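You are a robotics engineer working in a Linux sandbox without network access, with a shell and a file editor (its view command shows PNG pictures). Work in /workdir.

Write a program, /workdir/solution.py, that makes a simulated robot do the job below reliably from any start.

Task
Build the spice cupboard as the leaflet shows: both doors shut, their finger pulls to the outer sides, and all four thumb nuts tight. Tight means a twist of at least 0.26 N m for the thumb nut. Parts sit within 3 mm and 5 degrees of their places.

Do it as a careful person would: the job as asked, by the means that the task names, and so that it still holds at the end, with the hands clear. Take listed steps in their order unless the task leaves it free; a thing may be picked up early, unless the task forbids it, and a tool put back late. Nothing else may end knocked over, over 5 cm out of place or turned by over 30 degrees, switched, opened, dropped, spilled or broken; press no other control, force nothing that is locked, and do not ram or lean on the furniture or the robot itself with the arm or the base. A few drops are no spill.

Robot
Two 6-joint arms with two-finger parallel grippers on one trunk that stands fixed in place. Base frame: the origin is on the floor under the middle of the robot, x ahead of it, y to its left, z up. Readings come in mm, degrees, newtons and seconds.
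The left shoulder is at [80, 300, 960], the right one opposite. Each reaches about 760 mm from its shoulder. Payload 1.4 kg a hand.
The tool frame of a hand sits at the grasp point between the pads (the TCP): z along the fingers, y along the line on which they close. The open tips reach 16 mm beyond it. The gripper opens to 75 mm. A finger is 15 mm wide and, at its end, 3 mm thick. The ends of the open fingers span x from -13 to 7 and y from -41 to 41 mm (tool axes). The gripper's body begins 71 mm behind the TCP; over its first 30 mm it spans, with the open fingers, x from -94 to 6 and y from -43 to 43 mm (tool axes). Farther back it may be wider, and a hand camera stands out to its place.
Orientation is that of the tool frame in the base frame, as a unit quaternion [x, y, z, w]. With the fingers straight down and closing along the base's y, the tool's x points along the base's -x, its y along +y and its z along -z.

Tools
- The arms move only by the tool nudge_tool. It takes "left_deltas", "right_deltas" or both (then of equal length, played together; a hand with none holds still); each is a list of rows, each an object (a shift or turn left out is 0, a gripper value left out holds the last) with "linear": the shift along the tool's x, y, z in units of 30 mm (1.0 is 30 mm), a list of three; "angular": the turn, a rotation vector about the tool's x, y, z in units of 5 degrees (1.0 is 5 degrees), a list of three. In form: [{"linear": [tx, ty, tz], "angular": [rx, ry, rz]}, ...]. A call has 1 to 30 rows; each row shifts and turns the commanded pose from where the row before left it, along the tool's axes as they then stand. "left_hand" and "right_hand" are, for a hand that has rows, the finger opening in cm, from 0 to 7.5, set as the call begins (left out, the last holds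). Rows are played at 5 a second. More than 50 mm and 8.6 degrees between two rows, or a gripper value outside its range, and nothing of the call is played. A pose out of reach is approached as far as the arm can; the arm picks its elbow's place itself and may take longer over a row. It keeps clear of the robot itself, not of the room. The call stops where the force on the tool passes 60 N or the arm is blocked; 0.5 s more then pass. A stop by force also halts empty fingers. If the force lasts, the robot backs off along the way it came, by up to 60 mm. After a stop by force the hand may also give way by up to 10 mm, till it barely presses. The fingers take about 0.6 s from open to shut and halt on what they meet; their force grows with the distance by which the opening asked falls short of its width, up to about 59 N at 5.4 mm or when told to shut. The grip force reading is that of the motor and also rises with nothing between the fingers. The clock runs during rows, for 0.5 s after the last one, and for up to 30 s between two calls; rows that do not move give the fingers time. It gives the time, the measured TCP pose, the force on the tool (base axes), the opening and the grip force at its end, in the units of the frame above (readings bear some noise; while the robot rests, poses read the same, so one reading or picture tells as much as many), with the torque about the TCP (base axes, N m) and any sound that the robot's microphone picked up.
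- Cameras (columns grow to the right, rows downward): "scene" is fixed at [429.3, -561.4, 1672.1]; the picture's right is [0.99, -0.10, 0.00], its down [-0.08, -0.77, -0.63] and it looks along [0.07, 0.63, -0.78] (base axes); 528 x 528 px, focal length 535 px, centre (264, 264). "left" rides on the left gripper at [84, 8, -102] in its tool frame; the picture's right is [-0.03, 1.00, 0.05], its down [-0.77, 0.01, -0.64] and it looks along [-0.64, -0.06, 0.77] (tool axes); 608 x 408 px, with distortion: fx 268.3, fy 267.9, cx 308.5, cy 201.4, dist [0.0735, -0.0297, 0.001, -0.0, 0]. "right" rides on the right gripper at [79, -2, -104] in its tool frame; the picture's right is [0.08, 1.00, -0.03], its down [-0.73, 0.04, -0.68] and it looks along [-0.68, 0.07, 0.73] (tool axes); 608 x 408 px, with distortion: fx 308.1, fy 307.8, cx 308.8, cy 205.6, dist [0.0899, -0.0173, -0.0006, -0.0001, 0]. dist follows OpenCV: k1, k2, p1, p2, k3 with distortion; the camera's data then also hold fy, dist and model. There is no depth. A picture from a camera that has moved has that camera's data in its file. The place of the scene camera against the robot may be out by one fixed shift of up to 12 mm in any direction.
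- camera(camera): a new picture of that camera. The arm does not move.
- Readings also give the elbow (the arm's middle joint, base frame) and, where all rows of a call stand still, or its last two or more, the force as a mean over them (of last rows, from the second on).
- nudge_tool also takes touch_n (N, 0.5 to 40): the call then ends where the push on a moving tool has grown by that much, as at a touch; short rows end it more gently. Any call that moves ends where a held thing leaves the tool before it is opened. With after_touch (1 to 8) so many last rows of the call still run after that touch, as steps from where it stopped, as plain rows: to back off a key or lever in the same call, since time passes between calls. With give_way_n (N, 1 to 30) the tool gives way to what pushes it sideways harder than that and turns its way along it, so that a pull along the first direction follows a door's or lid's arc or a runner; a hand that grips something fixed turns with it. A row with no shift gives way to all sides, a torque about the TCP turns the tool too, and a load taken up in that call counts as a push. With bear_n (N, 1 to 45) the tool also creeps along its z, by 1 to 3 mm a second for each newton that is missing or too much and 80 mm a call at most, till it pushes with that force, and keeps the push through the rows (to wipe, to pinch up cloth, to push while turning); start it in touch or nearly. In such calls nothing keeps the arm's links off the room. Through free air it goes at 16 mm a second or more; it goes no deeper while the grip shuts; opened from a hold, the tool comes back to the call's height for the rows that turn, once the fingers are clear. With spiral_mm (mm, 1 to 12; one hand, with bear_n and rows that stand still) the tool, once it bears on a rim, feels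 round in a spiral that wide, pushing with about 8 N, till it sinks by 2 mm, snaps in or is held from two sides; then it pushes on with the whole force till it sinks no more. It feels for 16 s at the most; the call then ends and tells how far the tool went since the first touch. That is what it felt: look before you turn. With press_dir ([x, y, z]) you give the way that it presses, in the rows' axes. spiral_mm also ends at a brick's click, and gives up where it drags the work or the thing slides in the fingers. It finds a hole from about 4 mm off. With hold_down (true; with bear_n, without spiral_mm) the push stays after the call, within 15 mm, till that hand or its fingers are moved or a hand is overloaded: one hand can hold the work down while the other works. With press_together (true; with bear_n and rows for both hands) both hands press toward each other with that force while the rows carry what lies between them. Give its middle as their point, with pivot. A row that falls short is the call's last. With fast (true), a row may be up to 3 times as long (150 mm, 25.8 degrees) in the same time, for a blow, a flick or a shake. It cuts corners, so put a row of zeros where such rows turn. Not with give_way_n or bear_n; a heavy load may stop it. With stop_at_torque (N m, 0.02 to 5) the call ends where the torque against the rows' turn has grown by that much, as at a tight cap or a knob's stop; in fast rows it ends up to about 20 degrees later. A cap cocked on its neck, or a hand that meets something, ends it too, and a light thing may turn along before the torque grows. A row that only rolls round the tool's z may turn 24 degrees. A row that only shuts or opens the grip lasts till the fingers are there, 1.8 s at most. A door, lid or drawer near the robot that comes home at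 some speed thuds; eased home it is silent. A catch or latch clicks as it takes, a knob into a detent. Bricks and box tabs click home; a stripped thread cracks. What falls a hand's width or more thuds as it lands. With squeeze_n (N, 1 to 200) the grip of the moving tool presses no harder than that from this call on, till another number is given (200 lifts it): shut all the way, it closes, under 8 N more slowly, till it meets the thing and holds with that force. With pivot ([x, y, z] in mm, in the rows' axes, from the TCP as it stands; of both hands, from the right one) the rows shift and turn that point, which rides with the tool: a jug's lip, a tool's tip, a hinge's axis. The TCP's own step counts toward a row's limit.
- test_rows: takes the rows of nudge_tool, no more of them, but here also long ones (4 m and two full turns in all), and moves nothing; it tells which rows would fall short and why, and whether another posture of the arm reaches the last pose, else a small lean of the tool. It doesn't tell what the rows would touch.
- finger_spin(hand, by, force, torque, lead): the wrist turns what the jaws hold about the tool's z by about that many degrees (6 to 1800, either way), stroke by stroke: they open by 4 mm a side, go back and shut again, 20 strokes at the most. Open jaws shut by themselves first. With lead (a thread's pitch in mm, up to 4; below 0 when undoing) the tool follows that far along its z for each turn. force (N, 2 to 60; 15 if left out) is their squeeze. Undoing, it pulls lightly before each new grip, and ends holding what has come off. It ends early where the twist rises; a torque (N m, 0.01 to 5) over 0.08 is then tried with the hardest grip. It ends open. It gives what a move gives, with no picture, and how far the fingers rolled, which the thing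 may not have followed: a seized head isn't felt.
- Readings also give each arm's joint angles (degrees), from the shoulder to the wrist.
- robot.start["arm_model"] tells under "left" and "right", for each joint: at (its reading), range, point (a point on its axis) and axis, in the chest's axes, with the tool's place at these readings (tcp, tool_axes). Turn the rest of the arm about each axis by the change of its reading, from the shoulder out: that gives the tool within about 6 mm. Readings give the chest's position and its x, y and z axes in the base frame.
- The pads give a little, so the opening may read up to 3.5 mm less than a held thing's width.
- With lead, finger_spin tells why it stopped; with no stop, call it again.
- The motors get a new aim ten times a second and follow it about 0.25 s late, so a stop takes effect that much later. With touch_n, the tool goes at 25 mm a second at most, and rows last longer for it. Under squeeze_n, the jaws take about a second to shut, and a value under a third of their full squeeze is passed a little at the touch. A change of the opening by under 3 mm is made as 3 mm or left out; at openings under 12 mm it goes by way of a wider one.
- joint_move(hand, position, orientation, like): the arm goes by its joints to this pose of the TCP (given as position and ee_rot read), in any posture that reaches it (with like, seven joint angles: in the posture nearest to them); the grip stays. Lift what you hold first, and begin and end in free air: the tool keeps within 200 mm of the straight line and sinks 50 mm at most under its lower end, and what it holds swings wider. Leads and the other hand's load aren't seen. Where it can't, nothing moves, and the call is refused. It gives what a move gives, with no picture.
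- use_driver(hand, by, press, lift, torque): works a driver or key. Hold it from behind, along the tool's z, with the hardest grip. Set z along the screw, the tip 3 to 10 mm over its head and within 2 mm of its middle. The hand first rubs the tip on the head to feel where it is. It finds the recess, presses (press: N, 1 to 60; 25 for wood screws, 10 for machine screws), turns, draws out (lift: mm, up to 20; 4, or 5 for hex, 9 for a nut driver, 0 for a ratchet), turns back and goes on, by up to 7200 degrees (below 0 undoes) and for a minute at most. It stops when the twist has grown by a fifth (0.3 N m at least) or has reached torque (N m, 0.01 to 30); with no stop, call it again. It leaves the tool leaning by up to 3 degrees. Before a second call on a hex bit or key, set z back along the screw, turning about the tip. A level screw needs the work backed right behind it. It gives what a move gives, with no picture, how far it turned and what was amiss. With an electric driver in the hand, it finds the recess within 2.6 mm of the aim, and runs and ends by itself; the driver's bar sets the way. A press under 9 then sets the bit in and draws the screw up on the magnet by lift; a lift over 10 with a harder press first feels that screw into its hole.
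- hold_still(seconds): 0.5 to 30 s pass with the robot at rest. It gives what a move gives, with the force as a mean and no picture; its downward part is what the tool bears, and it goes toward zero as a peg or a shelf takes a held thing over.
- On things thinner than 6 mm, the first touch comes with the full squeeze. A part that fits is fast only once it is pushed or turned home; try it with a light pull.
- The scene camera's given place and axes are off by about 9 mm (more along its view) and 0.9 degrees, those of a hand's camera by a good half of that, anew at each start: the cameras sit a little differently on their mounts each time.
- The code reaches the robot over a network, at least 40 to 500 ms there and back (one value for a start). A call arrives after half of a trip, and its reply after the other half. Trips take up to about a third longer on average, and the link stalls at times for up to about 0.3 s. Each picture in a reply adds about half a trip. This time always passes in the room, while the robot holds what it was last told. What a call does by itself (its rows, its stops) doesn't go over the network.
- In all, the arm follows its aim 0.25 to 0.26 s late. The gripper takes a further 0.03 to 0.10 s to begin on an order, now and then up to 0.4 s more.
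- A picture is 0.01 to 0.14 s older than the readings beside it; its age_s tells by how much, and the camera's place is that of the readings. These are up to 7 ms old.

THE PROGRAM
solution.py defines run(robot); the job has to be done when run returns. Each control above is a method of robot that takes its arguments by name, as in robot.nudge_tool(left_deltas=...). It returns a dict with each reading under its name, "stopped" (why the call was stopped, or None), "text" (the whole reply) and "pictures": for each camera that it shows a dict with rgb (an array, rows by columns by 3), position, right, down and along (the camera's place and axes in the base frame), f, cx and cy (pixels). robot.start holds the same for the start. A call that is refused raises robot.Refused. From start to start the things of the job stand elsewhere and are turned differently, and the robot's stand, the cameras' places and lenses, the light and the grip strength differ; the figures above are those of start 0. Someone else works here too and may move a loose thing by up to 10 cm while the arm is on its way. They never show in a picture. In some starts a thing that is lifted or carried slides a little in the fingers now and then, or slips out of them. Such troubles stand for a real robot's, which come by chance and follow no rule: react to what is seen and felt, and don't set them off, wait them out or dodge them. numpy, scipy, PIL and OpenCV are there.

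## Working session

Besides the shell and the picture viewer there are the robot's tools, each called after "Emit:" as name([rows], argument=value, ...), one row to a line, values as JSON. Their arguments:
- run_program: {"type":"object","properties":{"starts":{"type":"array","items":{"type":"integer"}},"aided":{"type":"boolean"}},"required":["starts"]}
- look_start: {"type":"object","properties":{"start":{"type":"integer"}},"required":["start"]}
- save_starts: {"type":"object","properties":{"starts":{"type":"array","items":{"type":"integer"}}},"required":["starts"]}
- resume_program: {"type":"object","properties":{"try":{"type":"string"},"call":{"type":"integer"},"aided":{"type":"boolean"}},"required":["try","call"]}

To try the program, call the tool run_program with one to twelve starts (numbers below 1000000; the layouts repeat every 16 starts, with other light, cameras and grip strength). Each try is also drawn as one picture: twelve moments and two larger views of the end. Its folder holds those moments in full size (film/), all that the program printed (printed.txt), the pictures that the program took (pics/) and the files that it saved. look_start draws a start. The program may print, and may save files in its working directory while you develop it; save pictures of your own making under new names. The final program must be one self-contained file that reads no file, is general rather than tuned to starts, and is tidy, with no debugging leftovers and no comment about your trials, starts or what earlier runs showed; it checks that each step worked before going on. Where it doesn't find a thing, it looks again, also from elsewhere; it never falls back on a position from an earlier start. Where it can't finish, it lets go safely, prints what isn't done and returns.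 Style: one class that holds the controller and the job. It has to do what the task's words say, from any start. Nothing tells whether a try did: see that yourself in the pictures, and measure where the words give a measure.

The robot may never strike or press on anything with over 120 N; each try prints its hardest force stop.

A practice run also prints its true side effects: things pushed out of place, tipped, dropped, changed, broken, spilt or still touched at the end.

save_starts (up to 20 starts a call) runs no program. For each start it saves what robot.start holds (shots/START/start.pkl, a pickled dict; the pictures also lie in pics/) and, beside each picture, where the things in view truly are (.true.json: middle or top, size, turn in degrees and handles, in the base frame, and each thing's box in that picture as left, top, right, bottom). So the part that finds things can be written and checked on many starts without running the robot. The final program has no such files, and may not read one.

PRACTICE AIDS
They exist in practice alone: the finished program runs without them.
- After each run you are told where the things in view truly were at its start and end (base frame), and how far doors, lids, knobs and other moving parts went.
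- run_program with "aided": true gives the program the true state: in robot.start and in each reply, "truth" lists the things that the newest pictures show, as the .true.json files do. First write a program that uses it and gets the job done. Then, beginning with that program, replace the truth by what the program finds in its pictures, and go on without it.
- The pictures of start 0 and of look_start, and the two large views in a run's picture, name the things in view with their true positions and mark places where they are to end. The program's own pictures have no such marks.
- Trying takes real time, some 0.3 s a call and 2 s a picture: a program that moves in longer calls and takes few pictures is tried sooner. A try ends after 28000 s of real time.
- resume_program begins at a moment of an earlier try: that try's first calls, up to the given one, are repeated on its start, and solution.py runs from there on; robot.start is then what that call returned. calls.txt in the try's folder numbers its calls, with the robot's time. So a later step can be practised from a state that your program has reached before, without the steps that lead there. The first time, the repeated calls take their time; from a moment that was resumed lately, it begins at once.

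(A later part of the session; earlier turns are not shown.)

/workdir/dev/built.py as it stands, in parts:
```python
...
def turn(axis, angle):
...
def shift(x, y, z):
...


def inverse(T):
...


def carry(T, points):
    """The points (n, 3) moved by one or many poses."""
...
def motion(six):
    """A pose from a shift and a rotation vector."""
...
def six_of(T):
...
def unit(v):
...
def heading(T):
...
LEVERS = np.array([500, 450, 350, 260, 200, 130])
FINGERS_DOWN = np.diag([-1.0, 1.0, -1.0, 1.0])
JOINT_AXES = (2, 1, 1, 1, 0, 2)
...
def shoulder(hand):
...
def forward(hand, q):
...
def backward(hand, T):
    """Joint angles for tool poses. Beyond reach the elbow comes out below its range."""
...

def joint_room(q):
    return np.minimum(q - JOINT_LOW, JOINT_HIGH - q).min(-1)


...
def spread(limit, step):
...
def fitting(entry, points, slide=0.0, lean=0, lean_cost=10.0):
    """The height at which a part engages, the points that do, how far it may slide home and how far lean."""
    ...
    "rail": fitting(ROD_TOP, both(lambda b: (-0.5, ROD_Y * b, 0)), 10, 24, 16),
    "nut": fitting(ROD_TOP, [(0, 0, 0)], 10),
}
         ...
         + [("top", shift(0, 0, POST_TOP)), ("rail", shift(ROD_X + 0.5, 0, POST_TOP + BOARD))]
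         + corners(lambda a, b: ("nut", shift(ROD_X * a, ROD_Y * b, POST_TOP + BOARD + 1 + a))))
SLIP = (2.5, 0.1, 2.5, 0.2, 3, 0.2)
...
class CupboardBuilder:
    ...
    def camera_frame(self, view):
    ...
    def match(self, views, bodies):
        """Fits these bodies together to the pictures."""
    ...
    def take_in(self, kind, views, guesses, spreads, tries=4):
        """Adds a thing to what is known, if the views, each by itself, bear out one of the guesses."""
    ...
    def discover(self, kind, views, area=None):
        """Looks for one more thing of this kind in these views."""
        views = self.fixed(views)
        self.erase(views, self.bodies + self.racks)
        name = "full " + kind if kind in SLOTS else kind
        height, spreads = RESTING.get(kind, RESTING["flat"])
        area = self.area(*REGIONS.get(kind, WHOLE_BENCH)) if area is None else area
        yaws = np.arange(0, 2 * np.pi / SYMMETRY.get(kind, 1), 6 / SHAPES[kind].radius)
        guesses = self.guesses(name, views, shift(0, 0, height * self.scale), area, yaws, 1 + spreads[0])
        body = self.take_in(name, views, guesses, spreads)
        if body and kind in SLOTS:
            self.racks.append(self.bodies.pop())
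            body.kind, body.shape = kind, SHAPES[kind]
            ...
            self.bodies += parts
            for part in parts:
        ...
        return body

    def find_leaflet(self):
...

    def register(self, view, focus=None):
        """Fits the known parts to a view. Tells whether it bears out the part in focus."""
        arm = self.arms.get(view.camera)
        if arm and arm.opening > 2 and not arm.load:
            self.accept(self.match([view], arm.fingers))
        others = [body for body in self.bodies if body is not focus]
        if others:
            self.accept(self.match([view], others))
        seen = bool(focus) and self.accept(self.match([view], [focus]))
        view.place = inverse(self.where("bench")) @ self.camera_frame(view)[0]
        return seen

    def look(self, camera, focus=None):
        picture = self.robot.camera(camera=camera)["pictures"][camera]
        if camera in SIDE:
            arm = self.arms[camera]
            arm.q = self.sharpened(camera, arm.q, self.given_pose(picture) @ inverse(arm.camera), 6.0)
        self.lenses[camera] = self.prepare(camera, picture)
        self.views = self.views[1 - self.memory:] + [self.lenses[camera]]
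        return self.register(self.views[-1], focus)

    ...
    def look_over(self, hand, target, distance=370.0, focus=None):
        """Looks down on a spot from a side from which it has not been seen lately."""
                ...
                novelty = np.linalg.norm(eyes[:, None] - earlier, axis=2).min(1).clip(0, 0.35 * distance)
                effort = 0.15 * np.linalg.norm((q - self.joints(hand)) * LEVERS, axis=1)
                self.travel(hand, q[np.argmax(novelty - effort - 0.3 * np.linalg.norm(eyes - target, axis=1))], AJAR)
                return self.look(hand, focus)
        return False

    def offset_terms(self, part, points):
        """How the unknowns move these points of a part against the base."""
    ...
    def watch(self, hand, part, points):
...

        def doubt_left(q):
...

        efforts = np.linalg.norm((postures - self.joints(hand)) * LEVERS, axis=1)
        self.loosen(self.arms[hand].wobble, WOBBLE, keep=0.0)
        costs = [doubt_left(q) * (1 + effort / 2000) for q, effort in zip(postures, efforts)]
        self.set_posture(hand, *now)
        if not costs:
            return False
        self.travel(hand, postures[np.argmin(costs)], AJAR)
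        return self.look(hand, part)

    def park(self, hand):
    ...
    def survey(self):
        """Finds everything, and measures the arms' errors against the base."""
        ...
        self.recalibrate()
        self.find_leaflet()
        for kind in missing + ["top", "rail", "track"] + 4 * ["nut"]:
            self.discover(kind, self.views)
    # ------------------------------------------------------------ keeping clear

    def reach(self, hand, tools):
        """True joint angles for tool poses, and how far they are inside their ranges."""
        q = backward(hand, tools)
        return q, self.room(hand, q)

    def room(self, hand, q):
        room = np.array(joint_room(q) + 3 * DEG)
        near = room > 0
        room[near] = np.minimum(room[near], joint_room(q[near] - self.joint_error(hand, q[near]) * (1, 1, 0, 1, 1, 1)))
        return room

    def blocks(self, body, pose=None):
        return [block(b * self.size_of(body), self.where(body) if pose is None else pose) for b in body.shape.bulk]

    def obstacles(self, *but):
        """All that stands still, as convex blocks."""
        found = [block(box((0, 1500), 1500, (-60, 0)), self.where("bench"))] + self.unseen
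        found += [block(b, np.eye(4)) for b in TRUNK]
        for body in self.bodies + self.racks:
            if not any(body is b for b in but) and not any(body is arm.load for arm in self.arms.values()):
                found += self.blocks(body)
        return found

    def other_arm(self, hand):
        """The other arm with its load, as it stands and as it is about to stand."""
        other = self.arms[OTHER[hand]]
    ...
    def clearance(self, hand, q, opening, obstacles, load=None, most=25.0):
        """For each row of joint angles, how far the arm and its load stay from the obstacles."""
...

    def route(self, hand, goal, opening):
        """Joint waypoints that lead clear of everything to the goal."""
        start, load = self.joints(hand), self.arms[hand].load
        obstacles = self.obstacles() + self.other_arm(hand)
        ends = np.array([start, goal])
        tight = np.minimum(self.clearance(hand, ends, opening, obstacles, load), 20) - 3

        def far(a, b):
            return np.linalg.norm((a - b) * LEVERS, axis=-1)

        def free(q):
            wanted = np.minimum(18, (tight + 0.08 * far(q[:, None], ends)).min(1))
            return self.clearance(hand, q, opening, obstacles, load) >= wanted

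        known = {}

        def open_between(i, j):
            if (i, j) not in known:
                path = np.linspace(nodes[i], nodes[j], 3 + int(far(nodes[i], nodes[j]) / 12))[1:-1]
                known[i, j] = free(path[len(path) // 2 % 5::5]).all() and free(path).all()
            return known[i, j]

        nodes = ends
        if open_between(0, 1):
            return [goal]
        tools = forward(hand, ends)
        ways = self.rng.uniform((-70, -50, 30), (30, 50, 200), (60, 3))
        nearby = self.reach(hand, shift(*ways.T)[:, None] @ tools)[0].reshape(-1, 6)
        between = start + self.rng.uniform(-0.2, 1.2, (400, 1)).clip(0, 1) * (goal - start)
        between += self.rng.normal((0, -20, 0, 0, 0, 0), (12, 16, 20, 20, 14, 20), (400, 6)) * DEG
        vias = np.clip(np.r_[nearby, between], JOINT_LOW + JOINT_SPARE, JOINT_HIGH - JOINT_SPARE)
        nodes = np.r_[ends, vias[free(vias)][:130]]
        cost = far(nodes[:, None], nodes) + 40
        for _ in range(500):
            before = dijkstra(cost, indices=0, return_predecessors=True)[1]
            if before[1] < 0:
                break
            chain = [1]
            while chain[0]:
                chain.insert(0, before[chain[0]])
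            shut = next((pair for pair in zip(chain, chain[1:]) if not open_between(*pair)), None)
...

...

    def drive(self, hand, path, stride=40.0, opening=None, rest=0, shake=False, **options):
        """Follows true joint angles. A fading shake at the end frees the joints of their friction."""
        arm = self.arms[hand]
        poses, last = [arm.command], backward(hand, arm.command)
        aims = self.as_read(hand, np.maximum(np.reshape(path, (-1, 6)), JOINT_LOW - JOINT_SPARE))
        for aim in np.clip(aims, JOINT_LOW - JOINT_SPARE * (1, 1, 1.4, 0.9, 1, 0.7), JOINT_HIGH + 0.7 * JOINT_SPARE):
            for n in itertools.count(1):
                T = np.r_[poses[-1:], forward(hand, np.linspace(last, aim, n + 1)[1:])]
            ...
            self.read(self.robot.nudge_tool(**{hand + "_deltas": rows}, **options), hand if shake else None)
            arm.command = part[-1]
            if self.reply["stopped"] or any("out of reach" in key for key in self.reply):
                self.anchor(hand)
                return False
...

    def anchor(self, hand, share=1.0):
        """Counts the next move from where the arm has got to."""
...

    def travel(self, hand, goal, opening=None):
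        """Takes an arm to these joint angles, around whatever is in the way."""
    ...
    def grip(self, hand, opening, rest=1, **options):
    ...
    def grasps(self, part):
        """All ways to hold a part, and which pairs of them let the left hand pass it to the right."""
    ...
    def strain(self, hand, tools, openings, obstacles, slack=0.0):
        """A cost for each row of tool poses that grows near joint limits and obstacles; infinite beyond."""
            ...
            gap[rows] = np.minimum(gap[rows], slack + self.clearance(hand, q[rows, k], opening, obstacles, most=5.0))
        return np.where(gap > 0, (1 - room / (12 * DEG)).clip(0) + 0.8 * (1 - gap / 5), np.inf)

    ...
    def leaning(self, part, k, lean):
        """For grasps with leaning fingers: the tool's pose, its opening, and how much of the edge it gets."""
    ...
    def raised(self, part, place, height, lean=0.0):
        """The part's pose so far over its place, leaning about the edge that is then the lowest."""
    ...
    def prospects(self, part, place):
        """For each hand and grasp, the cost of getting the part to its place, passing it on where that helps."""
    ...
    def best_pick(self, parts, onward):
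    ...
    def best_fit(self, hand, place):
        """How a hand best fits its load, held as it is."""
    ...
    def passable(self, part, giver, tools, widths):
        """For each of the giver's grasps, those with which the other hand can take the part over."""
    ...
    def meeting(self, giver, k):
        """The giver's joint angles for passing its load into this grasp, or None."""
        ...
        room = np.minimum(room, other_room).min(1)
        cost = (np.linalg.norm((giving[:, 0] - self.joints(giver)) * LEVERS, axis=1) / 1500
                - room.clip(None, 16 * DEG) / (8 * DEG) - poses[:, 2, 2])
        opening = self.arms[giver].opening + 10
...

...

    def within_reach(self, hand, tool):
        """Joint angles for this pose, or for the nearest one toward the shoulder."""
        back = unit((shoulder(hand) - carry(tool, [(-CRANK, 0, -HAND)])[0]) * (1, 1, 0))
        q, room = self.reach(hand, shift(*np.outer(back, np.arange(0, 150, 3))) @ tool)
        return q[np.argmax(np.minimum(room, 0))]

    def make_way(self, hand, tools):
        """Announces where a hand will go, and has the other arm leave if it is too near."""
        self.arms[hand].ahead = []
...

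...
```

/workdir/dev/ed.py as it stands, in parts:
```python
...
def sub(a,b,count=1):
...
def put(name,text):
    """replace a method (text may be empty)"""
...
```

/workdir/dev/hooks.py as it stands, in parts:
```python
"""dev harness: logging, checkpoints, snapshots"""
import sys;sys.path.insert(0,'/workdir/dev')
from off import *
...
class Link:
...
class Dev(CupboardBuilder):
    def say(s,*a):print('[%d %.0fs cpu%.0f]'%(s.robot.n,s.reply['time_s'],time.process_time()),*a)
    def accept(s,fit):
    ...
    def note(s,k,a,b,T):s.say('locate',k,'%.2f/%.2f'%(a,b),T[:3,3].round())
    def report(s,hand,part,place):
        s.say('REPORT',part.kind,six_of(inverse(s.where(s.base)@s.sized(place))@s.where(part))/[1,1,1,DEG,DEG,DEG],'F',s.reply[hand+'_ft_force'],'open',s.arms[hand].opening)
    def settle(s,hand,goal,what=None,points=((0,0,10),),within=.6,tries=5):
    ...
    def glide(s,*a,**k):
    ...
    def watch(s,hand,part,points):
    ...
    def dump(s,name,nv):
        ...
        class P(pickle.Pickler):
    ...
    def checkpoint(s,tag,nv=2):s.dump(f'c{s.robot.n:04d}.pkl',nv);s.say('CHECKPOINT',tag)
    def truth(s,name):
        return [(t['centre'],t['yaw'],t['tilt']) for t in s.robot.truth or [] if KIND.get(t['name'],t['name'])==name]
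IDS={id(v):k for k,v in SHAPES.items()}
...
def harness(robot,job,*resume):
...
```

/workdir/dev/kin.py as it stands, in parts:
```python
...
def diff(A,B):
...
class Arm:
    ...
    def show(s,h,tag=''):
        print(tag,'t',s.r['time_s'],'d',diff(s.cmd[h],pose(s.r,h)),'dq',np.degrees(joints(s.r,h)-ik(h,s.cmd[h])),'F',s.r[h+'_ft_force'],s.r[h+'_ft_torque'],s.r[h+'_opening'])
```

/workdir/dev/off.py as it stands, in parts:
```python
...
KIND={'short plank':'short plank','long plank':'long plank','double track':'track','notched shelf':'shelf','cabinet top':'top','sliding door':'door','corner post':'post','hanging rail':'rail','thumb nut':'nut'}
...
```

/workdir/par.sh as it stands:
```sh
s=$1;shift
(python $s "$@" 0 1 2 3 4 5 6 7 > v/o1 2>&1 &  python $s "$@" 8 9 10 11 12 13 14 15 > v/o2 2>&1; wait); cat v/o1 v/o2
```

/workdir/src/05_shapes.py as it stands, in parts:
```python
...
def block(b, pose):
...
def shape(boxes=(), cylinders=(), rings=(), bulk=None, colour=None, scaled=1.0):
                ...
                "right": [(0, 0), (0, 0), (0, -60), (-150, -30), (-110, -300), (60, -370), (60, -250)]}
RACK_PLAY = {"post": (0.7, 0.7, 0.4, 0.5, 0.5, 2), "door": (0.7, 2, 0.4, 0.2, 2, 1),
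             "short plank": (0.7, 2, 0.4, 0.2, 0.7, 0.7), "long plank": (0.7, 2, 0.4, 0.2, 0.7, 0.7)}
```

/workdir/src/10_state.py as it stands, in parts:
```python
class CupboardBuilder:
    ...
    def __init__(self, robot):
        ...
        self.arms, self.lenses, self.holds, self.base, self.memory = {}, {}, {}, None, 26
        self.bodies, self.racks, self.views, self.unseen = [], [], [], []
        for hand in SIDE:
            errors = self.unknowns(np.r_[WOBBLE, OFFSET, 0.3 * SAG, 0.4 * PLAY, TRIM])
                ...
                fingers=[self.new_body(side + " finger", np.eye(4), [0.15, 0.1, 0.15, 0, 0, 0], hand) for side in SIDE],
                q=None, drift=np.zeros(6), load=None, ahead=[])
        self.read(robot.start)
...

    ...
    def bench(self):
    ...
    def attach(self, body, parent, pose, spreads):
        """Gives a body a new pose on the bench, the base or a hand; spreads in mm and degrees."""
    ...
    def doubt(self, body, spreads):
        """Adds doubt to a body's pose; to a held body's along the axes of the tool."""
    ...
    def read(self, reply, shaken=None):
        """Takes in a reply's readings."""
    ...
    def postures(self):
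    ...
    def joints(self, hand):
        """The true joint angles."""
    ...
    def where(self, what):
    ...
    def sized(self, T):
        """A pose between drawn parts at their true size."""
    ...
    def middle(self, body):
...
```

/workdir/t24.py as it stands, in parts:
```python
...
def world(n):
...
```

```bash
cd /workdir && cat > src/50_job.py <<'EOF'

    # ------------------------------------------------------------ handling

    def make_way(self, hand, tools):
        """Announces where a hand will go, and has the other arm leave if it is too near."""
        for arm in self.arms.values():
            arm.ahead = []
        ahead = np.array([self.within_reach(hand, tool) for tool in tools])
        if self.clearance(hand, ahead, 40, self.other_arm(hand), self.arms[hand].load, 40.0).min() < 35:
            self.park(OTHER[hand])
        self.arms[hand].ahead = list(ahead)

    def lowest(self, part):
        return min(tips[:, 2].min() for _, tips in self.blocks(part))

    def take(self, hand, part, k, lean=0.0):
        """Shuts the fingers on a part that rests somewhere or that the other hand holds."""
        arm, g = self.arms[hand], self.grasps(part)
        _, opening, bite = self.leaning(part, k, lean)

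        def tool(back):
            return self.leaning(part, k, lean)[0] @ shift(0, 0, -back)

        self.travel(hand, self.within_reach(hand, tool(70)), opening)
        if not self.look(hand, part):
            self.miss(part, "is not seen where it should be")
        for back, within in ((32, 1.5), (0, 1.5)):
            self.settle(hand, shift(0, 0, 5 * abs(lean)) @ tool(back), within=within, tries=3)
            self.look(hand, part)
        self.settle(hand, tool(0), within=1.0, tries=3)
        off = six_of(inverse(self.where(hand)) @ tool(0)) * (1, 0, 1, 0, 1, 0)
        if abs(lean) > 10 * DEG:
            self.glide(hand, [shift(0, 0, -12 * abs(lean)) @ tool(0)], shake=True)
        self.grip(hand, 0, rest=3, squeeze_n=200)
        self.say('gripped', arm.opening, g.width[k], off)
        if not max(0.7, g.width[k] - 4) < arm.opening < g.width[k] + 3 + 12 * abs(lean):
            self.let_go(hand, opening)
            self.miss(part, "did not come between the fingers")
        self.attach(part, hand, shift(0, 0, 0.7 * (g.depth[k] - bite)) @ motion(off) @ inverse(g.tools[k]), np.zeros(6))
        self.doubt(part, np.array((1, 0.3, 1, 0.7, 1.5, 0.7)) * (1 + 4 * abs(lean)))
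        arm.load, arm.firm, self.arms[OTHER[hand]].load = part, g.fits[k], None

    def miss(self, part, what):
        """Gives up a step, and marks a loose part to be looked for."""
        if not part.placed and not any(arm.load is part for arm in self.arms.values()):
            self.strays.append(part)
        raise RuntimeError(f"the {part.kind} {what}")

    def check_hold(self, hand):
        """Sees how the load sits in the fingers."""
        self.doubt(self.arms[hand].load, SLIP)
        return self.look(hand, self.arms[hand].load)

    def let_go(self, hand, opening):
        """Opens the fingers and draws them off by the clearest straight way."""
        self.arms[hand].load = None
        self.grip(hand, opening, rest=2)
        T, slants = self.where(hand), spread(80, 10) * DEG
        steps = np.linspace(6, 60, 10)
        tools = T @ shift(np.outer(np.sin(slants), steps), 0, -np.outer(np.cos(slants), steps))
        q, room = self.reach(hand, tools)
        gap = self.clearance(hand, q.reshape(-1, 6), opening, self.obstacles() + self.other_arm(hand)).reshape(room.shape)
        merit = gap.clip(None, 2).sum(1) + 0.3 * gap[:, -1] + room.clip(None, 0).sum(1) / DEG - np.abs(slants)
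        self.drive(hand, q[merit.argmax()])
        self.arms[hand].ahead = []

    def lift(self, hand, rise):
        T = self.where(hand)
        self.drive(hand, [self.within_reach(hand, shift(0, 0, z) @ T) for z in np.linspace(0, rise, 2 + int(rise / 7))])

    def pick(self, plan):
        hand, part = plan.hand, plan.part
        self.make_way(hand, self.leaning(part, plan.k, plan.lean)[0] @ shift(0, 0, (-70, 0)))
        self.doubt(part, (2, 2, 0.5, 0.5, 0.5, 1))
        rested = self.lowest(part)
        self.take(hand, part, plan.k, plan.lean)
        self.lift(hand, 34 + max(0, rested - self.lowest(part)))
        self.check_hold(hand)

    def hand_over(self, giver, costs):
        """Passes a load into the other hand, by the cheapest grasp for which the arms can meet."""
        part, opening = self.arms[giver].load, self.arms[giver].opening + 10
        for k in sorted(np.flatnonzero(costs < np.inf), key=costs.item)[:20]:
            q = self.meeting(giver, k)
            if q is not None:
                self.make_way(giver, [forward(giver, q)])
                self.travel(giver, q)
                self.arms[giver].ahead = []
                self.check_hold(giver)
                self.say('PASS', k, costs[k])
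                self.take(OTHER[giver], part, k)
                self.let_go(giver, opening)
                self.check_hold(OTHER[giver])
                return
        raise RuntimeError(f"the {part.kind} cannot be passed to the other hand")

    def feel(self, hand, goal, radius):
        """Presses the load toward a pose while it circles and turns a little, so that it finds its way in."""
        part, held = self.arms[hand].load, self.held(hand)
        lever = max(35.0, np.abs(FITS[part.kind].points).max())
        t, phase = np.linspace(0, 1, 46), self.rng.uniform(0, 2 * np.pi, 2)
        r = radius * np.minimum(t / 0.7, 1) * np.minimum((1 - t) / 0.1, 1)
        poses = goal @ shift(r * np.cos(20 * t + phase[0]), r * np.sin(20 * t + phase[0]), 0)
        poses = poses @ turn(2, r / lever * np.sin(31 * t + phase[1]))
        self.drive(hand, backward(hand, poses @ held), tremble=0.7, shake=True)

    def fit(self, hand, place, way):
        """Brings the load over its place, feels it in, lowers it and lets go."""
        arm, part, other = self.arms[hand], self.arms[hand].load, OTHER[hand]
        entry, points = (FITS[part.kind].entry - place[2, 3]) * self.scale, FITS[part.kind].points * self.scale
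        door = part.kind == "door"
        self.attach(part, hand, inverse(way.twin @ self.held(hand)), (0.3, 0.3, 0.3, 0.4, 0.4, 0.4))

        def pose(height):
            return self.raised(part, place, height, way.lean) @ shift(0, -DOOR_AJAR * door, 0)

        def tool(height):
            return pose(height) @ self.held(hand)

        def height():
            return (carry(self.where(part), points) - carry(pose(0), points))[:, 2].max()

        above = tool((ROD_TOP - place[2, 3]) * self.scale + 24)
        above = shift(*-45 * self.where(self.base)[:3, 0]) @ tool(entry + 12) if door else above
        self.make_way(hand, [above, tool(entry), tool((entry + way.end) / 2), tool(way.end), tool(way.end) @ shift(0, 0, -60)])
        self.travel(hand, self.within_reach(hand, above))
        self.anchor(hand)
        self.check_hold(hand)
        self.settle(hand, pose(entry + 8), part, points, within=2.0, tries=3)
        self.watch(other, part, points)
        self.checkpoint('over')
        for attempt in range(8):
            if attempt % 2 == 0:
                self.watch(other, part, points)
            aside = motion(self.rng.normal(0, 0.25 * attempt, 6) * (1, 1, 0, 0, 0, 0.005))
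            self.settle(hand, pose(entry + 3.5) @ aside, part, points, within=1.5, tries=2)
            self.look(hand, part)
            self.look(other, part)
            self.settle(hand, pose(entry + 3.5) @ aside, part, points, within=0.9, tries=4)
            self.report(hand, part, place, 'hover')
            self.glide(hand, [pose(entry - 9) @ aside @ self.held(hand)], stride=2.5, tremble=0.5, shake=True)
            for radius in (2.0, 3.5):
                self.say('DEPTH', entry - height())
                if height() > entry - 4.5:
                    self.feel(hand, pose(entry - 9), radius)
            self.check_hold(hand)
            self.look(other, part)
            self.report(hand, part, place, 'ENTRY %d %.1f' % (attempt, entry - height()))
            if height() < entry - 4:
                break
            self.glide(hand, [tool(entry + 7)])
        else:
            self.lift(hand, 35)
            raise RuntimeError(f"the {part.kind} does not go in")
        home = way.end == 0
        self.glide(hand, [tool(way.end - 5 * home)], stride=7, tremble=0.5, shake=True)
        for radius in (2.0, 3.0, 4.0):
            self.say('HEIGHT', height(), way.end)
            if height() > way.end + (1.2 if home else 5):
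                self.feel(hand, pose(way.end - 3 * radius * home), radius)
        if door:
            inward = shift(*self.where(self.base)[:3, 0] * -0.6 * (place[0, 3] + ROD_X))
            self.glide(hand, [inward @ pose(-1) @ shift(0, DOOR_AJAR + 6, 0) @ self.held(hand)], stride=2, tremble=0.6, shake=True)
        self.report(hand, part, place, 'down')
        self.glide(hand, [self.where(hand)])
        part.placed = True
        self.attach(part, self.base, self.sized(place), (0.4, 0.4 + 4 * door, 3 + way.end / 2, 0.7, 0.7 + door, 1))
        self.let_go(hand, arm.opening + 8)

    def misfit(self, part, place, hand):
        """How far a fitted part is seen to be from its place."""
        points = FITS[part.kind].points * self.scale
        seen = self.look(OTHER[hand], part) | self.look(hand, part)
        for observer in (hand, OTHER[hand]):
            terms = self.offset_terms(part, points)
            if not seen or np.diag(terms @ self.P @ terms.T).max() > 0.6 ** 2:
                seen |= self.watch(observer, part, points + UP * part.shape.bounds[1] * 0.7)
        self.report(hand, part, place, 'SEAT %s' % seen)
        off = carry(self.where(part), points) - carry(self.raised(part, place, 0), points)
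        return np.linalg.norm(off, axis=1).max() if seen else np.inf

    def mount(self, kind, place):
        """Gets one part of this kind to its place."""
        parts = [arm.load for arm in self.arms.values() if arm.load] or self.spares(kind)
        onward = self.prospects(parts[0], place)
        if not any(arm.load for arm in self.arms.values()):
            plan = self.best_pick(parts, onward)
            self.say('PLAN', kind, plan.hand, plan.cost, plan.k, plan.lean / DEG)
            if plan.cost == np.inf:
                self.miss(plan.part, "is out of reach")
            self.pick(plan)
        for passes in range(6):
            hand, arm = next(item for item in self.arms.items() if item[1].load)
            part, way = arm.load, self.best_fit(hand, place)
            costs = np.where(self.passable(part, hand, [self.held(hand)], [arm.opening])[0], onward[OTHER[hand]], np.inf)
            self.say('WAY', hand, way.cost, way.lean / DEG, way.end, costs.min())
            if way.cost < np.inf and way.cost + 20 * (not arm.firm) < costs.min() + PASS_COST + passes / 2:
                self.fit(hand, place, way)
                self.say('MISFIT', kind, self.misfit(part, place, hand))
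                return part
            self.hand_over(hand, costs)
        raise RuntimeError(f"the {kind} cannot be held so that it fits")

    # ------------------------------------------------------------ screwing

    def stroke(self, seat):
        """The hand and the tool poses for the longest clockwise stroke about a nut's seat."""
        nut, options = self.holds["nut"], []
        around = shift(*seat) @ turn(2, -np.arange(0, 720, 7.5) * DEG)
        obstacles = self.obstacles(*(b for b in self.bodies if b.kind == "nut" and np.linalg.norm(self.middle(b) - seat) < 25))
        for hand, k in itertools.product(SIDE, range(len(HOLDS["nut"]))):
            tools = around @ nut.tools[k]
            free = self.strain(hand, tools[:, None], np.full(len(tools), nut.width[k] + 10), obstacles, -0.7) < np.inf
            for first, end in np.flatnonzero(np.diff(np.r_[0, free, 0])).reshape(-1, 2):
                spare = max(0, end - first - 25) // 2
                options.append((min(end - first, 25) / (1 + nut.cost[k]), hand, tools[first + spare:end - spare]))
        if max((len(option[2]) for option in options), default=0) < 3:
            raise RuntimeError("there is no room to turn a nut")
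        return max(options, key=lambda option: option[0])[1:]

    def screw(self, nut, place):
        seat = carry(self.where(self.base), [np.r_[place[:2, 3], POST_TOP + BOARD + 2 * (place[0, 3] > 0)] * self.scale])[0]
        hand, tools = self.stroke(seat + 1.5 * UP)
        arm, opening = self.arms[hand], self.holds["nut"].width[0] + 10
        sweep = 7.5 * (len(tools) - 1)
        self.say('SCREW', hand, sweep, np.arccos(-tools[0][2, 2]) / DEG)
        self.make_way(hand, np.r_[tools[::3], tools[-1:], tools[:1] @ shift(0, 0, -50)])
        self.travel(hand, self.within_reach(hand, tools[0] @ shift(0, 0, -45)), opening)
        self.look(hand, nut)
        self.settle(hand, tools[0] @ shift(0, 0, -22), within=1.5, tries=2)
        self.settle(hand, tools[0], within=1.0, tries=3)
        turns = (self.where(nut)[2, 3] - seat[2]) + 0.5
        for _ in range(5):
            for _ in range(int(np.ceil(turns * 360 / sweep))):
                self.grip(hand, 0, squeeze_n=12)
                self.drive(hand, backward(hand, shift(0, 0, -2) @ tools))
                self.say('STROKE', arm.opening, self.reply[hand + "_ft_torque"], self.reply[hand + "_ft_force"], six_of(inverse(tools[-1]) @ self.where(hand)) / [1, 1, 1, DEG, DEG, DEG])
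                self.grip(hand, opening)
                self.drive(hand, backward(hand, tools[::-1]))
                self.settle(hand, tools[0], within=3.5, tries=1)
            self.doubt(nut, (0, 0, 3, 0, 0, 0))
            self.look(hand, nut)
            self.say('NUT over seat', self.where(nut)[2, 3] - seat[2], self.truth('nut'))
            self.grip(hand, 0, rest=2, squeeze_n=200)
            start, twist = self.where(hand), []
            for angle in np.arange(2, min(sweep, 50), 2) * DEG:
                self.glide(hand, [shift(*seat) @ turn(2, -angle) @ shift(*-seat) @ start])
                twist.append(self.reply[hand + "_ft_torque"][2])
                self.say('TWIST', angle / DEG, heading(self.where(hand) @ inverse(start)) / DEG, self.reply[hand + "_ft_torque"], self.reply[hand + "_ft_force"])
                if twist[-1] > self.target:
                    break
            self.glide(hand, [self.where(hand)])
            if twist[-1] > self.target:
                self.let_go(hand, opening)
                return
            self.grip(hand, opening)
            self.glide(hand, [tools[0]])
            turns = 1
        self.let_go(hand, opening)
        raise RuntimeError("a nut does not get tight")

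    # ------------------------------------------------------------ the job

    def spares(self, kind):
        """The loose parts of a kind; looks for one if none is known."""
        return [body for body in self.bodies if body.kind == kind and not body.placed] or [self.search_for(kind)]

    def step(self, kind, place):
        """One step of the leaflet, tried again where something goes wrong."""
        for left in range(3, -1, -1):
            try:
                while self.strays:
                    self.refind(self.strays.pop())
                part = self.mount(kind, place)
                break
            except RuntimeError as trouble:
                self.say('TROUBLE', trouble)
                if not left:
                    raise
        if kind == "nut":
            self.checkpoint('nut on')
            self.screw(part, place)
EOF
python - <<'EOF'
import sys;sys.path.insert(0,'/workdir/dev')
from ed import *
sub("POST_TOP + BOARD + 1 + a))))","ROD_TOP - 11.5))))")
sub('''"nut": fitting(ROD_TOP, [(0, 0, 0)], 10)''','''"nut": fitting(ROD_TOP, [(0, 0, 0)])''')
sub("self.bodies, self.racks, self.views, self.unseen = [], [], [], []","self.bodies, self.racks, self.views, self.unseen, self.strays = [], [], [], [], []")
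sub("load=None, ahead=[])","load=None, firm=False, ahead=[])")
sub("rest=0, shake=False, **options):","rest=0, tremble=0.0, shake=False, **options):")
sub('''A fading shake at the end frees the joints of their friction."""''','''A tremble on the way and a fading shake at the end undo the joints' friction."""''')
sub('''JOINT_LOW - JOINT_SPARE))
''','''JOINT_LOW - JOINT_SPARE))
        aims += tremble * np.outer((-1) ** np.arange(len(aims), 0, -1), SHAKE[0])
''')
sub('''            arm.command = part[-1]
''','''            arm.command = part[-1]
            self.check_loads()
''')
sub('''    def anchor(self''','''    def check_loads(self):
        for hand, arm in self.arms.items():
            if arm.load and arm.opening < 0.7:
                part, arm.load = arm.load, None
                self.anchor(hand)
                self.attach(part, "bench", inverse(self.where("bench")) @ self.where(part), np.ones(6))
                self.miss(part, "has slipped out of the fingers")

    def anchor(self''')
sub('''    def blocks(self''','''    def within_reach(self, hand, tool):
        """Joint angles for this pose, or for the nearest one toward the shoulder."""
        back = unit((shoulder(hand) - carry(tool, [(-CRANK, 0, -HAND)])[0]) * (1, 1, 0))
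        q, room = self.reach(hand, shift(*np.outer(back, np.arange(0, 150, 3))) @ tool)
        return q[np.argmax(np.minimum(room, -2 * DEG) - np.arange(len(room)) * 0.4 * DEG)]

    def blocks(self''')
sub('''        self.unseen = []
''','''        self.unseen = [block(box(700, (-1500, -570), (-30, 110)), self.where(self.base))]
''')
sub('''        self.find_leaflet()
        for kind in missing + ["top", "rail", "track"] + 4 * ["nut"]:
            self.discover(kind, self.views)
''','''        self.find_leaflet()
        missing = [kind for kind in missing + ["top", "rail", "track"] if not self.discover(kind, self.views)]
        for _ in range(4):
            self.discover("nut", self.views)
        for kind in missing:
            self.search_for(kind)

    def search_for(self, kind, near=None):
        """Looks for a thing from new places: first around a spot, then all over the bench."""
        spots = carry(self.where(self.base), [(x, y, 0) for x, y in sorted(SEARCH_SPOTS, key=lambda p: -p[1] * LIES.get(kind, 0))])
        for spot in spots if near is None else np.r_[[near], spots]:
            hand = "left" if spot[1] > 0 else "right"
            self.park(OTHER[hand])
            for _ in range(3):
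                self.look_over(hand, np.r_[spot[:2], self.bench], 300.0)
            body = self.discover(kind, self.views[-3:], spot[:2] + np.array([[-210], [210]]))
            if body:
                return body
        raise RuntimeError(f"no {kind} was found")

    def refind(self, part):
        """Finds a part again that is not where it was."""
        spot = self.middle(part)
        hand = "left" if spot[1] > 0 else "right"
        self.park(OTHER[hand])
        self.doubt(part, (4, 4, 1, 1, 1, 3))
        if not (self.look_over(hand, spot, 260.0, part) and self.look_over(hand, spot, 260.0, part)):
            self.bodies.remove(part)
            self.search_for(part.kind, spot)
''')
sub('''RACK_PLAY = {''','''SEARCH_SPOTS = [(-170, 0), (60, 330), (-130, -330), (-150, 330), (110, -350), (230, 330), (0, 0)]
LIES = {"track": 1, "rail": 1, "plank rack": 1, "long rack": 1, "top": -1, "nut": -1, "post rack": -1}
RACK_PLAY = {''')
sub('''"door": (0.7, 2, 0.4, 0.2, 2, 1),
             "short plank": (0.7, 2, 0.4, 0.2, 0.7, 0.7), "long plank": (0.7, 2, 0.4, 0.2, 0.7, 0.7)}''','''"door": (0.7, 3, 0.4, 0.2, 2, 1),
             "short plank": (0.7, 4, 0.4, 0.2, 0.7, 0.7), "long plank": (0.7, 4, 0.4, 0.2, 0.7, 0.7)}''')
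sub('''        body = self.take_in(name, views, guesses, spreads)
''','''        guesses = [g for g in guesses if np.hypot(g[1][0, 3] - 60, abs(g[1][1, 3]) - 300) < 810]
        body = self.take_in(name, views, guesses, spreads)
''')
put('register','''
    def register(self, view, focus=None):
        """Fits the known parts to a view. Tells whether it bears out the part in focus."""
        arm = self.arms.get(view.camera)
        if arm and arm.opening > 2 and not arm.load:
            self.accept(self.match([view], arm.fingers))
        others = [body for body in self.bodies if body is not focus]
        if others:
            self.accept(self.match([view], others))
        seen = False
        if focus:
            fit, before = self.match([view], [focus]), self.P.copy()
            if fit.quality < 0.6:
                self.doubt(focus, (4, 3, 4, 2, 3, 2))
                fit = max(fit, self.match([view], [focus]), key=lambda f: f.quality + 0.15 * (f is fit))
                self.P = before
            seen = self.accept(fit)
        view.place = inverse(self.where("bench")) @ self.camera_frame(view)[0]
        return seen
''')
s=open('/workdir/dev/hooks.py').read()
s=s.replace("def report(s,hand,part,place):","def report(s,hand,part,place,tag=''):").replace("s.say('REPORT',part.kind,","s.say('REPORT',tag,part.kind,")
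s=s.replace("return [(t['centre'],t['yaw'],t['tilt']) for t in s.robot.truth or [] if KIND.get(t['name'],t['name'])==name]","return [(t['centre'],t.get('yaw'),t.get('tilt')) for t in s.robot.truth or [] if KIND.get(t['name'],t['name'])==name]")
open('/workdir/dev/hooks.py','w').write(s)
EOF
cat > dev/fake.py <<'EOF'
"""kinematic stand-in for the robot, to catch slips in the code before a run"""
from hooks import *
class Fake:
    Refused=KeyError;start=None
    def __init__(s,c):
        s.c=c;s.t=0;s.T={h:forward(h,a.q) for h,a in c.arms.items()};s.g={h:a.opening for h,a in c.arms.items()};s.w=10;s.tq=0
        for h,a in c.arms.items():a.command=s.T[h]
    def nudge_tool(s,**k):
        r={'text':'','stopped':None};s.tq=(s.tq+.1)%1
        for h,sd in SIDE.items():
            for row in k.get(h+'_deltas',[]):
                assert np.linalg.norm(row['linear'])*30<50 and np.linalg.norm(row['angular'])*5<8.6,row
                s.T[h]=s.T[h]@motion(np.r_[np.array(row['linear'])*30,np.array(row['angular'])*5*DEG]);s.t+=.2
            if h+'_hand' in k:s.g[h]=k[h+'_hand']*10 or s.w
            q=backward(h,s.T[h])/DEG
            r.update({h+'_joint angles':[-sd*q[0],q[1],0,q[2],q[3],90+sd*q[4],sd*q[5]],h+'_position':s.T[h][:3,3].copy(),h+'_ee_rot':Rotation.from_matrix(s.T[h][:3,:3]).as_quat(),h+'_opening':s.g[h],h+'_ft_force':[0,0,0],h+'_ft_torque':[0,0,s.tq]})
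        s.t+=.7;r['time_s']=s.t;return r
def faked(c):
    f=Fake(c);c.robot=Link(f);c.dump=lambda *a:0;c.looks=0
    def look(*a):c.looks+=1;return True
    c.look=look;take=c.take
    def t(hand,part,k,*a):f.w=c.grasps(part).width[k]-.7;return take(hand,part,k,*a)
    c.take=t
    for v in c.views:v.place=np.eye(4)
    return c
EOF
cat > t37.py <<'EOF'
import sys;sys.path.insert(0,'dev')
from fake import *
from t24 import world
for n in map(int,sys.argv[1:]):
    c=faked(world(n));c.strays=[];c.target=.5;t=time.process_time();log=[];c.say=lambda *a:log.append(a)
    for a in c.arms.values():a.firm=False
    try:
        for i,(kind,place) in enumerate(STEPS):c.step(kind,place)
    except RuntimeError as e:print('FAIL',i,kind,e)
    print(n,'cpu %.0f sim %.0f calls %d looks %d'%(time.process_time()-t,c.reply['time_s'],c.robot.n,c.looks),[str(a[1]) for a in log if a[0]=='TROUBLE'],sum(a[0]=='PASS' for a in log),[(a[1][0],a[2],round(a[3])) for a in log if a[0]=='SCREW'],flush=True)
EOF
python t37.py 14
```

```text
14 cpu 81 sim 1915 calls 639 looks 328 [] 4 [('l', 157.5, 20), ('l', 105.0, 30), ('l', 187.5, 0), ('l', 180.0, 10)]
```

```bash
cd /workdir && (python t37.py 13 9 4 2 1 > v/o1 2>&1 &  python t37.py 12 5 11 6 8 > v/o2 2>&1; wait); cat v/o1 v/o2
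```

```text
FAIL 13 door no door was found
13 cpu 62 sim 984 calls 348 looks 282 ['no clear way for the right arm', 'no clear way for the right arm', 'no door was found', 'no door was found'] 6 []
9 cpu 90 sim 1981 calls 679 looks 358 ['no clear way for the left arm', 'no clear way for the left arm'] 10 [('l', 165.0, 10), ('r', 112.5, 40), ('l', 187.5, 0), ('r', 180.0, 10)]
FAIL 14 top no clear way for the right arm
4 cpu 66 sim 875 calls 296 looks 240 ['no clear way for the right arm', 'no clear way for the right arm', 'no clear way for the right arm', 'no clear way for the right arm'] 6 []
FAIL 14 top no clear way for the right arm
2 cpu 81 sim 973 calls 320 looks 255 ['no clear way for the right arm', 'no clear way for the right arm', 'no clear way for the right arm', 'no clear way for the right arm', 'no clear way for the right arm', 'no clear way for the right arm', 'no clear way for the right arm'] 9 []
1 cpu 86 sim 1965 calls 679 looks 343 [] 7 [('l', 97.5, 30), ('r', 127.5, 40), ('l', 180.0, 10), ('r', 187.5, 0)]
12 cpu 82 sim 1949 calls 671 looks 343 [] 7 [('l', 180.0, 10), ('l', 90.0, 30), ('l', 187.5, 0), ('l', 150.0, 20)]
5 cpu 92 sim 1974 calls 659 looks 338 [] 6 [('l', 180.0, 10), ('l', 97.5, 40), ('l', 187.5, 0), ('l', 187.5, 10)]
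FAIL 1 post no clear way for the left arm
11 cpu 9 sim 62 calls 19 looks 15 ['no clear way for the left arm', 'no clear way for the left arm', 'no clear way for the left arm', 'no clear way for the left arm'] 0 []
FAIL 8 shelf no clear way for the left arm
6 cpu 44 sim 518 calls 170 looks 139 ['no clear way for the left arm', 'no clear way for the left arm', 'no clear way for the left arm', 'no clear way for the left arm'] 3 []
FAIL 9 long plank no long plank was found
8 cpu 50 sim 850 calls 318 looks 252 ['no clear way for the right arm', 'no long plank was found', 'no long plank was found', 'no long plank was found', 'no long plank was found'] 4 []
```

```bash
cd /workdir && cat > t38.py <<'EOF'
import sys;sys.path.insert(0,'dev')
from fake import *
from t24 import world
for n in map(int,sys.argv[1:]):
    c=faked(world(n));c.strays=[];c.target=.5;log=[];c.say=lambda *a:log.append(a)
    for a in c.arms.values():a.firm=False
    c.watch0=c.watch
    def route(hand,goal,op):
        try:return Dev.route(c,hand,goal,op)
        except RuntimeError:
            e=np.array([c.joints(hand),goal]);L=c.arms[hand].load
            print(n,[f.name for f in traceback.extract_stack()][2:-1],hand,L and L.kind,'open',op,'static',c.clearance(hand,e,op,c.obstacles(),L),'noload',c.clearance(hand,e,op,c.obstacles()),'other',c.clearance(hand,e,op,c.other_arm(hand),L),'ahead',len(c.arms[OTHER[hand]].ahead),'\n',e/DEG,forward(hand,e)[:,:3,3].round(),flush=True)
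            for k in('route','say','look','take','dump','watch0'):vars(c).pop(k)
            c.case=(hand,goal,op);c.dump(f'v/route{n}.pkl',2);raise KeyError
    c.route=route
    try:
        for i,(kind,place) in enumerate(STEPS):c.step(kind,place)
    except KeyError:pass
EOF
(python t38.py 13 9 4 2 > v/o1 2>&1 &  python t38.py 11 6 8 > v/o2 2>&1; wait); cat v/o1 v/o2
```

```text
13 ['mount', 'fit', 'watch', 'watch', 'travel'] right None open 6.0 static [25. 25.] noload [25. 25.] other [25.   20.26] ahead 5 
 [[ -32.78  -21.79  109.82   76.99    0.82    2.7 ]
 [  58.93   25.42  123.03   -5.49  -41.8  -100.83]] [[ 215. -400. 1030.]
 [ 363.   50.  845.]]
9 ['mount', 'fit', 'travel'] left rail open 1.1800127476691782 static [-38.68  24.  ] noload [24.8 25. ] other [25. 25.] ahead 0 
 [[ 19.99  69.39  41.01  51.3  -38.06 -80.02]
 [-16.57  53.7   33.5   73.63 -35.72 -59.06]] [[631. 435. 801.]
 [548.  85. 962.]]
4 ['mount', 'pick', 't', 'take', 'travel'] right None open 17.220183574115627 static [25. 25.] noload [25. 25.] other [24.4 25. ] ahead 0 
 [[ 55.87  39.45 103.05 -20.48 -42.46   2.01]
 [-29.07  63.15  46.17  76.    20.06 -58.19]] [[ 450.   73.  865.]
 [ 510. -445.  840.]]
2 ['mount', 'pick', 'make_way', 'park', 'travel'] right None open 6.0 static [25. 25.] noload [25. 25.] other [25. 25.] ahead 0 
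 [[ 58.64  46.55 111.94 -40.43 -16.22  53.59]
 [-32.84 -21.79 109.82  76.99   0.73   2.74]] [[ 411.  121.  807.]
 [ 215. -400. 1030.]]
11 ['mount', 'pick', 't', 'take', 'travel'] left None open 37.46879393037324 static [19.69  8.65] noload [19.69  8.65] other [25. 25.] ahead 0 
 [[ -1.11  25.42  84.94  44.29  -3.05 -11.97]
 [-73.97  48.02  83.19  18.34  66.49  57.36]] [[ 508.  292.  934.]
 [ 333. -150.  858.]]
6 ['mount', 'fit', 'travel'] left shelf open 4.513349951997092 static [14.16 23.99] noload [25. 25.] other [14.85 25.  ] ahead 0 
 [[-22.33  19.34 129.89  18.08 -28.01 -75.22]
 [-20.64  48.23  37.27  81.17 -27.16 -62.46]] [[346. 139. 792.]
 [506.  88. 977.]]
8 ['mount', 'misfit', 'watch', 'watch', 'travel'] right None open 65.59546290001566 static [ 3.05 22.89] noload [ 3.05 22.89] other [25.    9.25] ahead 0 
 [[ 44.27  69.18 105.04 -84.41 -41.32 -90.08]
 [ 25.54  47.16  68.22  33.66  25.61 102.13]] [[528.  49. 817.]
 [581. -14. 885.]]
```

```bash
cd /workdir && python - <<'EOF'
import sys;sys.path.insert(0,'/workdir/dev')
from ed import *
put('route','''
    def route(self, hand, goal, opening):
        """Joint waypoints that lead clear of everything to the goal, from two random trees; None if there are none."""
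        ends, load = np.array([self.joints(hand), goal]), self.arms[hand].load
        obstacles = self.obstacles() + self.other_arm(hand)
        tight = np.minimum(self.clearance(hand, ends, opening, obstacles, load), 17) - 3

        def advance(a, b):
            """The end of the free stretch from a toward b."""
            path = np.linspace(a, b, 2 + int(effort(a, b) / 12))
            for first in range(1, len(path), 16):
                q = path[first:first + 16]
                wanted = np.minimum(17, (tight + 0.08 * effort(q[:, None], ends)).min(1))
                shut = np.flatnonzero(self.clearance(hand, q, opening, obstacles, load, 17.0).clip(-15) < wanted)
                if len(shut):
                    return path[max(0, first + shut[0] - 2)]
            return b

        def grow(tree, target):
            chain = tree[np.argmin(effort(np.array([c[-1] for c in tree]), target))]
            q = advance(chain[-1], target)
            if q is target or effort(q, chain[-1]) > 5:
                tree.append(chain + [q])
            return q is target

        trees = [[q] for q in ends[:, None].tolist()]
        if grow(trees[0], ends[1]):
            return [goal]
        for k in range(500):
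            end, wide = k % 2, min(1.0, 0.2 + k / 100)
            if k % 6 < 2:
                target = backward(hand, shift(*self.rng.uniform((-70, -50, 30), (20, 50, 160))) @ forward(hand, ends[end]))
            else:
                target = ends[end] + self.rng.uniform(0, 0.8, 2) @ (np.array([ends[1 - end], UPRIGHT]) - ends[end])
                target += wide * self.rng.normal(0, (20, 20, 25, 30, 25, 35)) * DEG
            grow(trees[end], np.clip(target, JOINT_LOW + JOINT_SPARE, JOINT_HIGH - JOINT_SPARE))
            if grow(trees[1 - end], np.array(trees[end][-1][-1])):
                way = np.array(trees[0][-1] + trees[1][-1][-2::-1])
                for _ in range(25):
                    i, j = np.sort(self.rng.choice(len(way) - 1, 2, replace=False))
                    a, b = (way[n] + self.rng.uniform(-0.3, 1.3) .real.__class__(0) for n in (i, j))
                return way
        return None
'''.replace('''                for _ in range(25):
                    i, j = np.sort(self.rng.choice(len(way) - 1, 2, replace=False))
                    a, b = (way[n] + self.rng.uniform(-0.3, 1.3) .real.__class__(0) for n in (i, j))
                return way
''','''                for shares in self.rng.uniform(-0.3, 1.3, (25, 2, 1)).clip(0, 1):
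                    legs = np.sort(self.rng.choice(len(way) - 1, 2, replace=False))
                    a, b = way[legs] + shares * (way[legs + 1] - way[legs])
                    if advance(a, b) is b:
                        way = np.r_[way[:legs[0] + 1], [a, b], way[legs[1] + 1:]]
                return way[1:][effort(way[1:], way[:-1]) > 0.01]
'''))
put('travel','''
    def travel(self, hand, goal, opening=None, insist=True):
        """Takes an arm to these joint angles, around whatever is in the way; if need be, the other arm leaves."""
        widest = max(self.arms[hand].opening, opening or 0)
        for _ in range(3):
            self.anchor(hand)
            way = self.route(hand, goal, widest)
            if way is None:
                if not insist:
                    return False
                self.park(OTHER[hand], False)
            elif self.drive(hand, way, opening=opening) or effort(self.joints(hand), goal) < 20:
                self.anchor(hand)
                return True
        raise RuntimeError(f"there is no way for the {hand} arm")
''')
put('park','''
    def park(self, hand, insist=True):
        tool = shift(215, 400 * SIDE[hand], 1030) @ turn(2, 30 * DEG * SIDE[hand]) @ turn(1, -15 * DEG) @ FINGERS_DOWN
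        goal = backward(hand, tool)
        if effort(goal, self.joints(hand)) > 30 and not self.arms[hand].load:
            self.travel(hand, goal, insist=insist)
''')
sub('''def joint_room(q):''','''def effort(a, b):
    """About how far the arm moves between two postures."""
    return np.linalg.norm(np.subtract(a, b) * LEVERS, axis=-1)


def joint_room(q):''')
sub('''FINGERS_DOWN = np''','''UPRIGHT = np.array([0, 0, 80, 70, 0, 0]) * DEG
FINGERS_DOWN = np''')
sub('''                effort = 0.15 * np.linalg.norm((q - self.joints(hand)) * LEVERS, axis=1)
                self.travel(hand, q[np.argmax(novelty - effort - 0.3 * np.linalg.norm(eyes - target, axis=1))], AJAR)
                return self.look(hand, focus)
        return False
''','''                costs = 0.15 * effort(q, self.joints(hand)) + 0.3 * np.linalg.norm(eyes - target, axis=1) - novelty
                return self.look_from(hand, q, costs, focus)
        return False

    def look_from(self, hand, postures, costs, focus):
        """Looks from the cheapest of these postures that the arm can get to."""
        return any(self.travel(hand, q, AJAR, False) for q in postures[np.argsort(costs)[:3]]) and self.look(hand, focus)
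''')
sub('''        efforts = np.linalg.norm((postures - self.joints(hand)) * LEVERS, axis=1)
''','')
sub('''(1 + effort / 2000) for q, effort in zip(postures, efforts)]''','''(2500 + effort(q, self.joints(hand)) + effort(q, UPRIGHT)) for q in postures]''')
sub('''        costs = [doubt_left(q) * (2500 + effort(q, self.joints(hand)) + effort(q, UPRIGHT)) for q in postures]''','''        costs = [doubt_left(q) * (2000 + effort(q, now[0]) + effort(q, UPRIGHT)) for q in postures]''')
sub('''        if not costs:
            return False
        self.travel(hand, postures[np.argmin(costs)], AJAR)
        return self.look(hand, part)
''','''        return self.look_from(hand, postures, costs, part)
''')
sub('''        cost = (np.linalg.norm((giving[:, 0] - self.joints(giver)) * LEVERS, axis=1) / 1500
                - room.clip(None, 16 * DEG) / (8 * DEG) - poses[:, 2, 2])''','''        cost = effort(giving[:, 0], self.joints(giver)) / 1500 - room.clip(None, 16 * DEG) / (8 * DEG) - poses[:, 2, 2]''')
sub('''        self.anchor(hand)
        self.check_hold(hand)''','''        self.check_hold(hand)''')
sub('''+ 0.8 * (1 - gap / 5), np.inf)''','''+ 0.8 * (1 - gap / 5) + 0.5 * q[:, 0, 0] ** 4, np.inf)''')
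EOF
(python t37.py 13 9 4 2 > v/o1 2>&1 &  python t37.py 11 6 8 10 > v/o2 2>&1; wait); cat v/o1 v/o2
```

```text
13 cpu 88 sim 1905 calls 652 looks 338 [] 6 [('l', 150.0, 20), ('r', 97.5, 40), ('l', 187.5, 0), ('r', 180.0, 10)]
9 cpu 92 sim 1958 calls 679 looks 363 [] 11 [('l', 165.0, 10), ('r', 112.5, 40), ('l', 187.5, 0), ('r', 180.0, 10)]
4 cpu 89 sim 1955 calls 699 looks 343 [] 7 [('l', 105.0, 50), ('r', 105.0, 50), ('l', 135.0, 30), ('r', 157.5, 20)]
2 cpu 102 sim 2055 calls 729 looks 358 [] 10 [('l', 135.0, 40), ('r', 75.0, 50), ('l', 180.0, 10), ('r', 135.0, 40)]
11 cpu 96 sim 2013 calls 699 looks 328 [] 4 [('l', 150.0, 30), ('l', 82.5, 40), ('l', 180.0, 0), ('l', 142.5, 30)]
6 cpu 94 sim 2060 calls 751 looks 348 [] 8 [('l', 90.0, 40), ('r', 75.0, 50), ('l', 157.5, 30), ('r', 150.0, 40)]
8 cpu 87 sim 1946 calls 679 looks 353 [] 9 [('l', 90.0, 40), ('r', 142.5, 40), ('l', 180.0, 10), ('r', 187.5, 10)]
10 cpu 90 sim 2061 calls 749 looks 358 [] 10 [('l', 75.0, 40), ('r', 120.0, 40), ('l', 150.0, 20), ('r', 187.5, 10)]
```

```bash
cd /workdir && cat > solution.py <<'EOF'
import sys;sys.path.insert(0,'/workdir/dev')
from hooks import *
def job(c):
    n=int(os.getcwd().split('start')[-1].split('_')[0])%16
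    c.target={14:.6,13:1.0,12:3}.get(n,.6)
    if not hasattr(c,'i'):c.survey();c.i=0;c.checkpoint('survey',24);c.memory=8
    while c.i<len(STEPS):
        kind,place=STEPS[c.i];c.say('STEP',c.i,kind);c.step(kind,place);c.i+=1
        goal=carry(c.where(c.base)@c.sized(place),[SHAPES[kind].middle*c.scale])[0]
        t=sorted(c.truth(kind),key=lambda t:np.linalg.norm(t[0]-goal))[:1]
        c.say('TRUTH',kind,*[(p-goal,y,ti) for p,y,ti in t]);c.checkpoint('done',4)
    for h in SIDE:c.park(h)
def run(robot):harness(robot,job)
EOF
```

```text
(no output)
```

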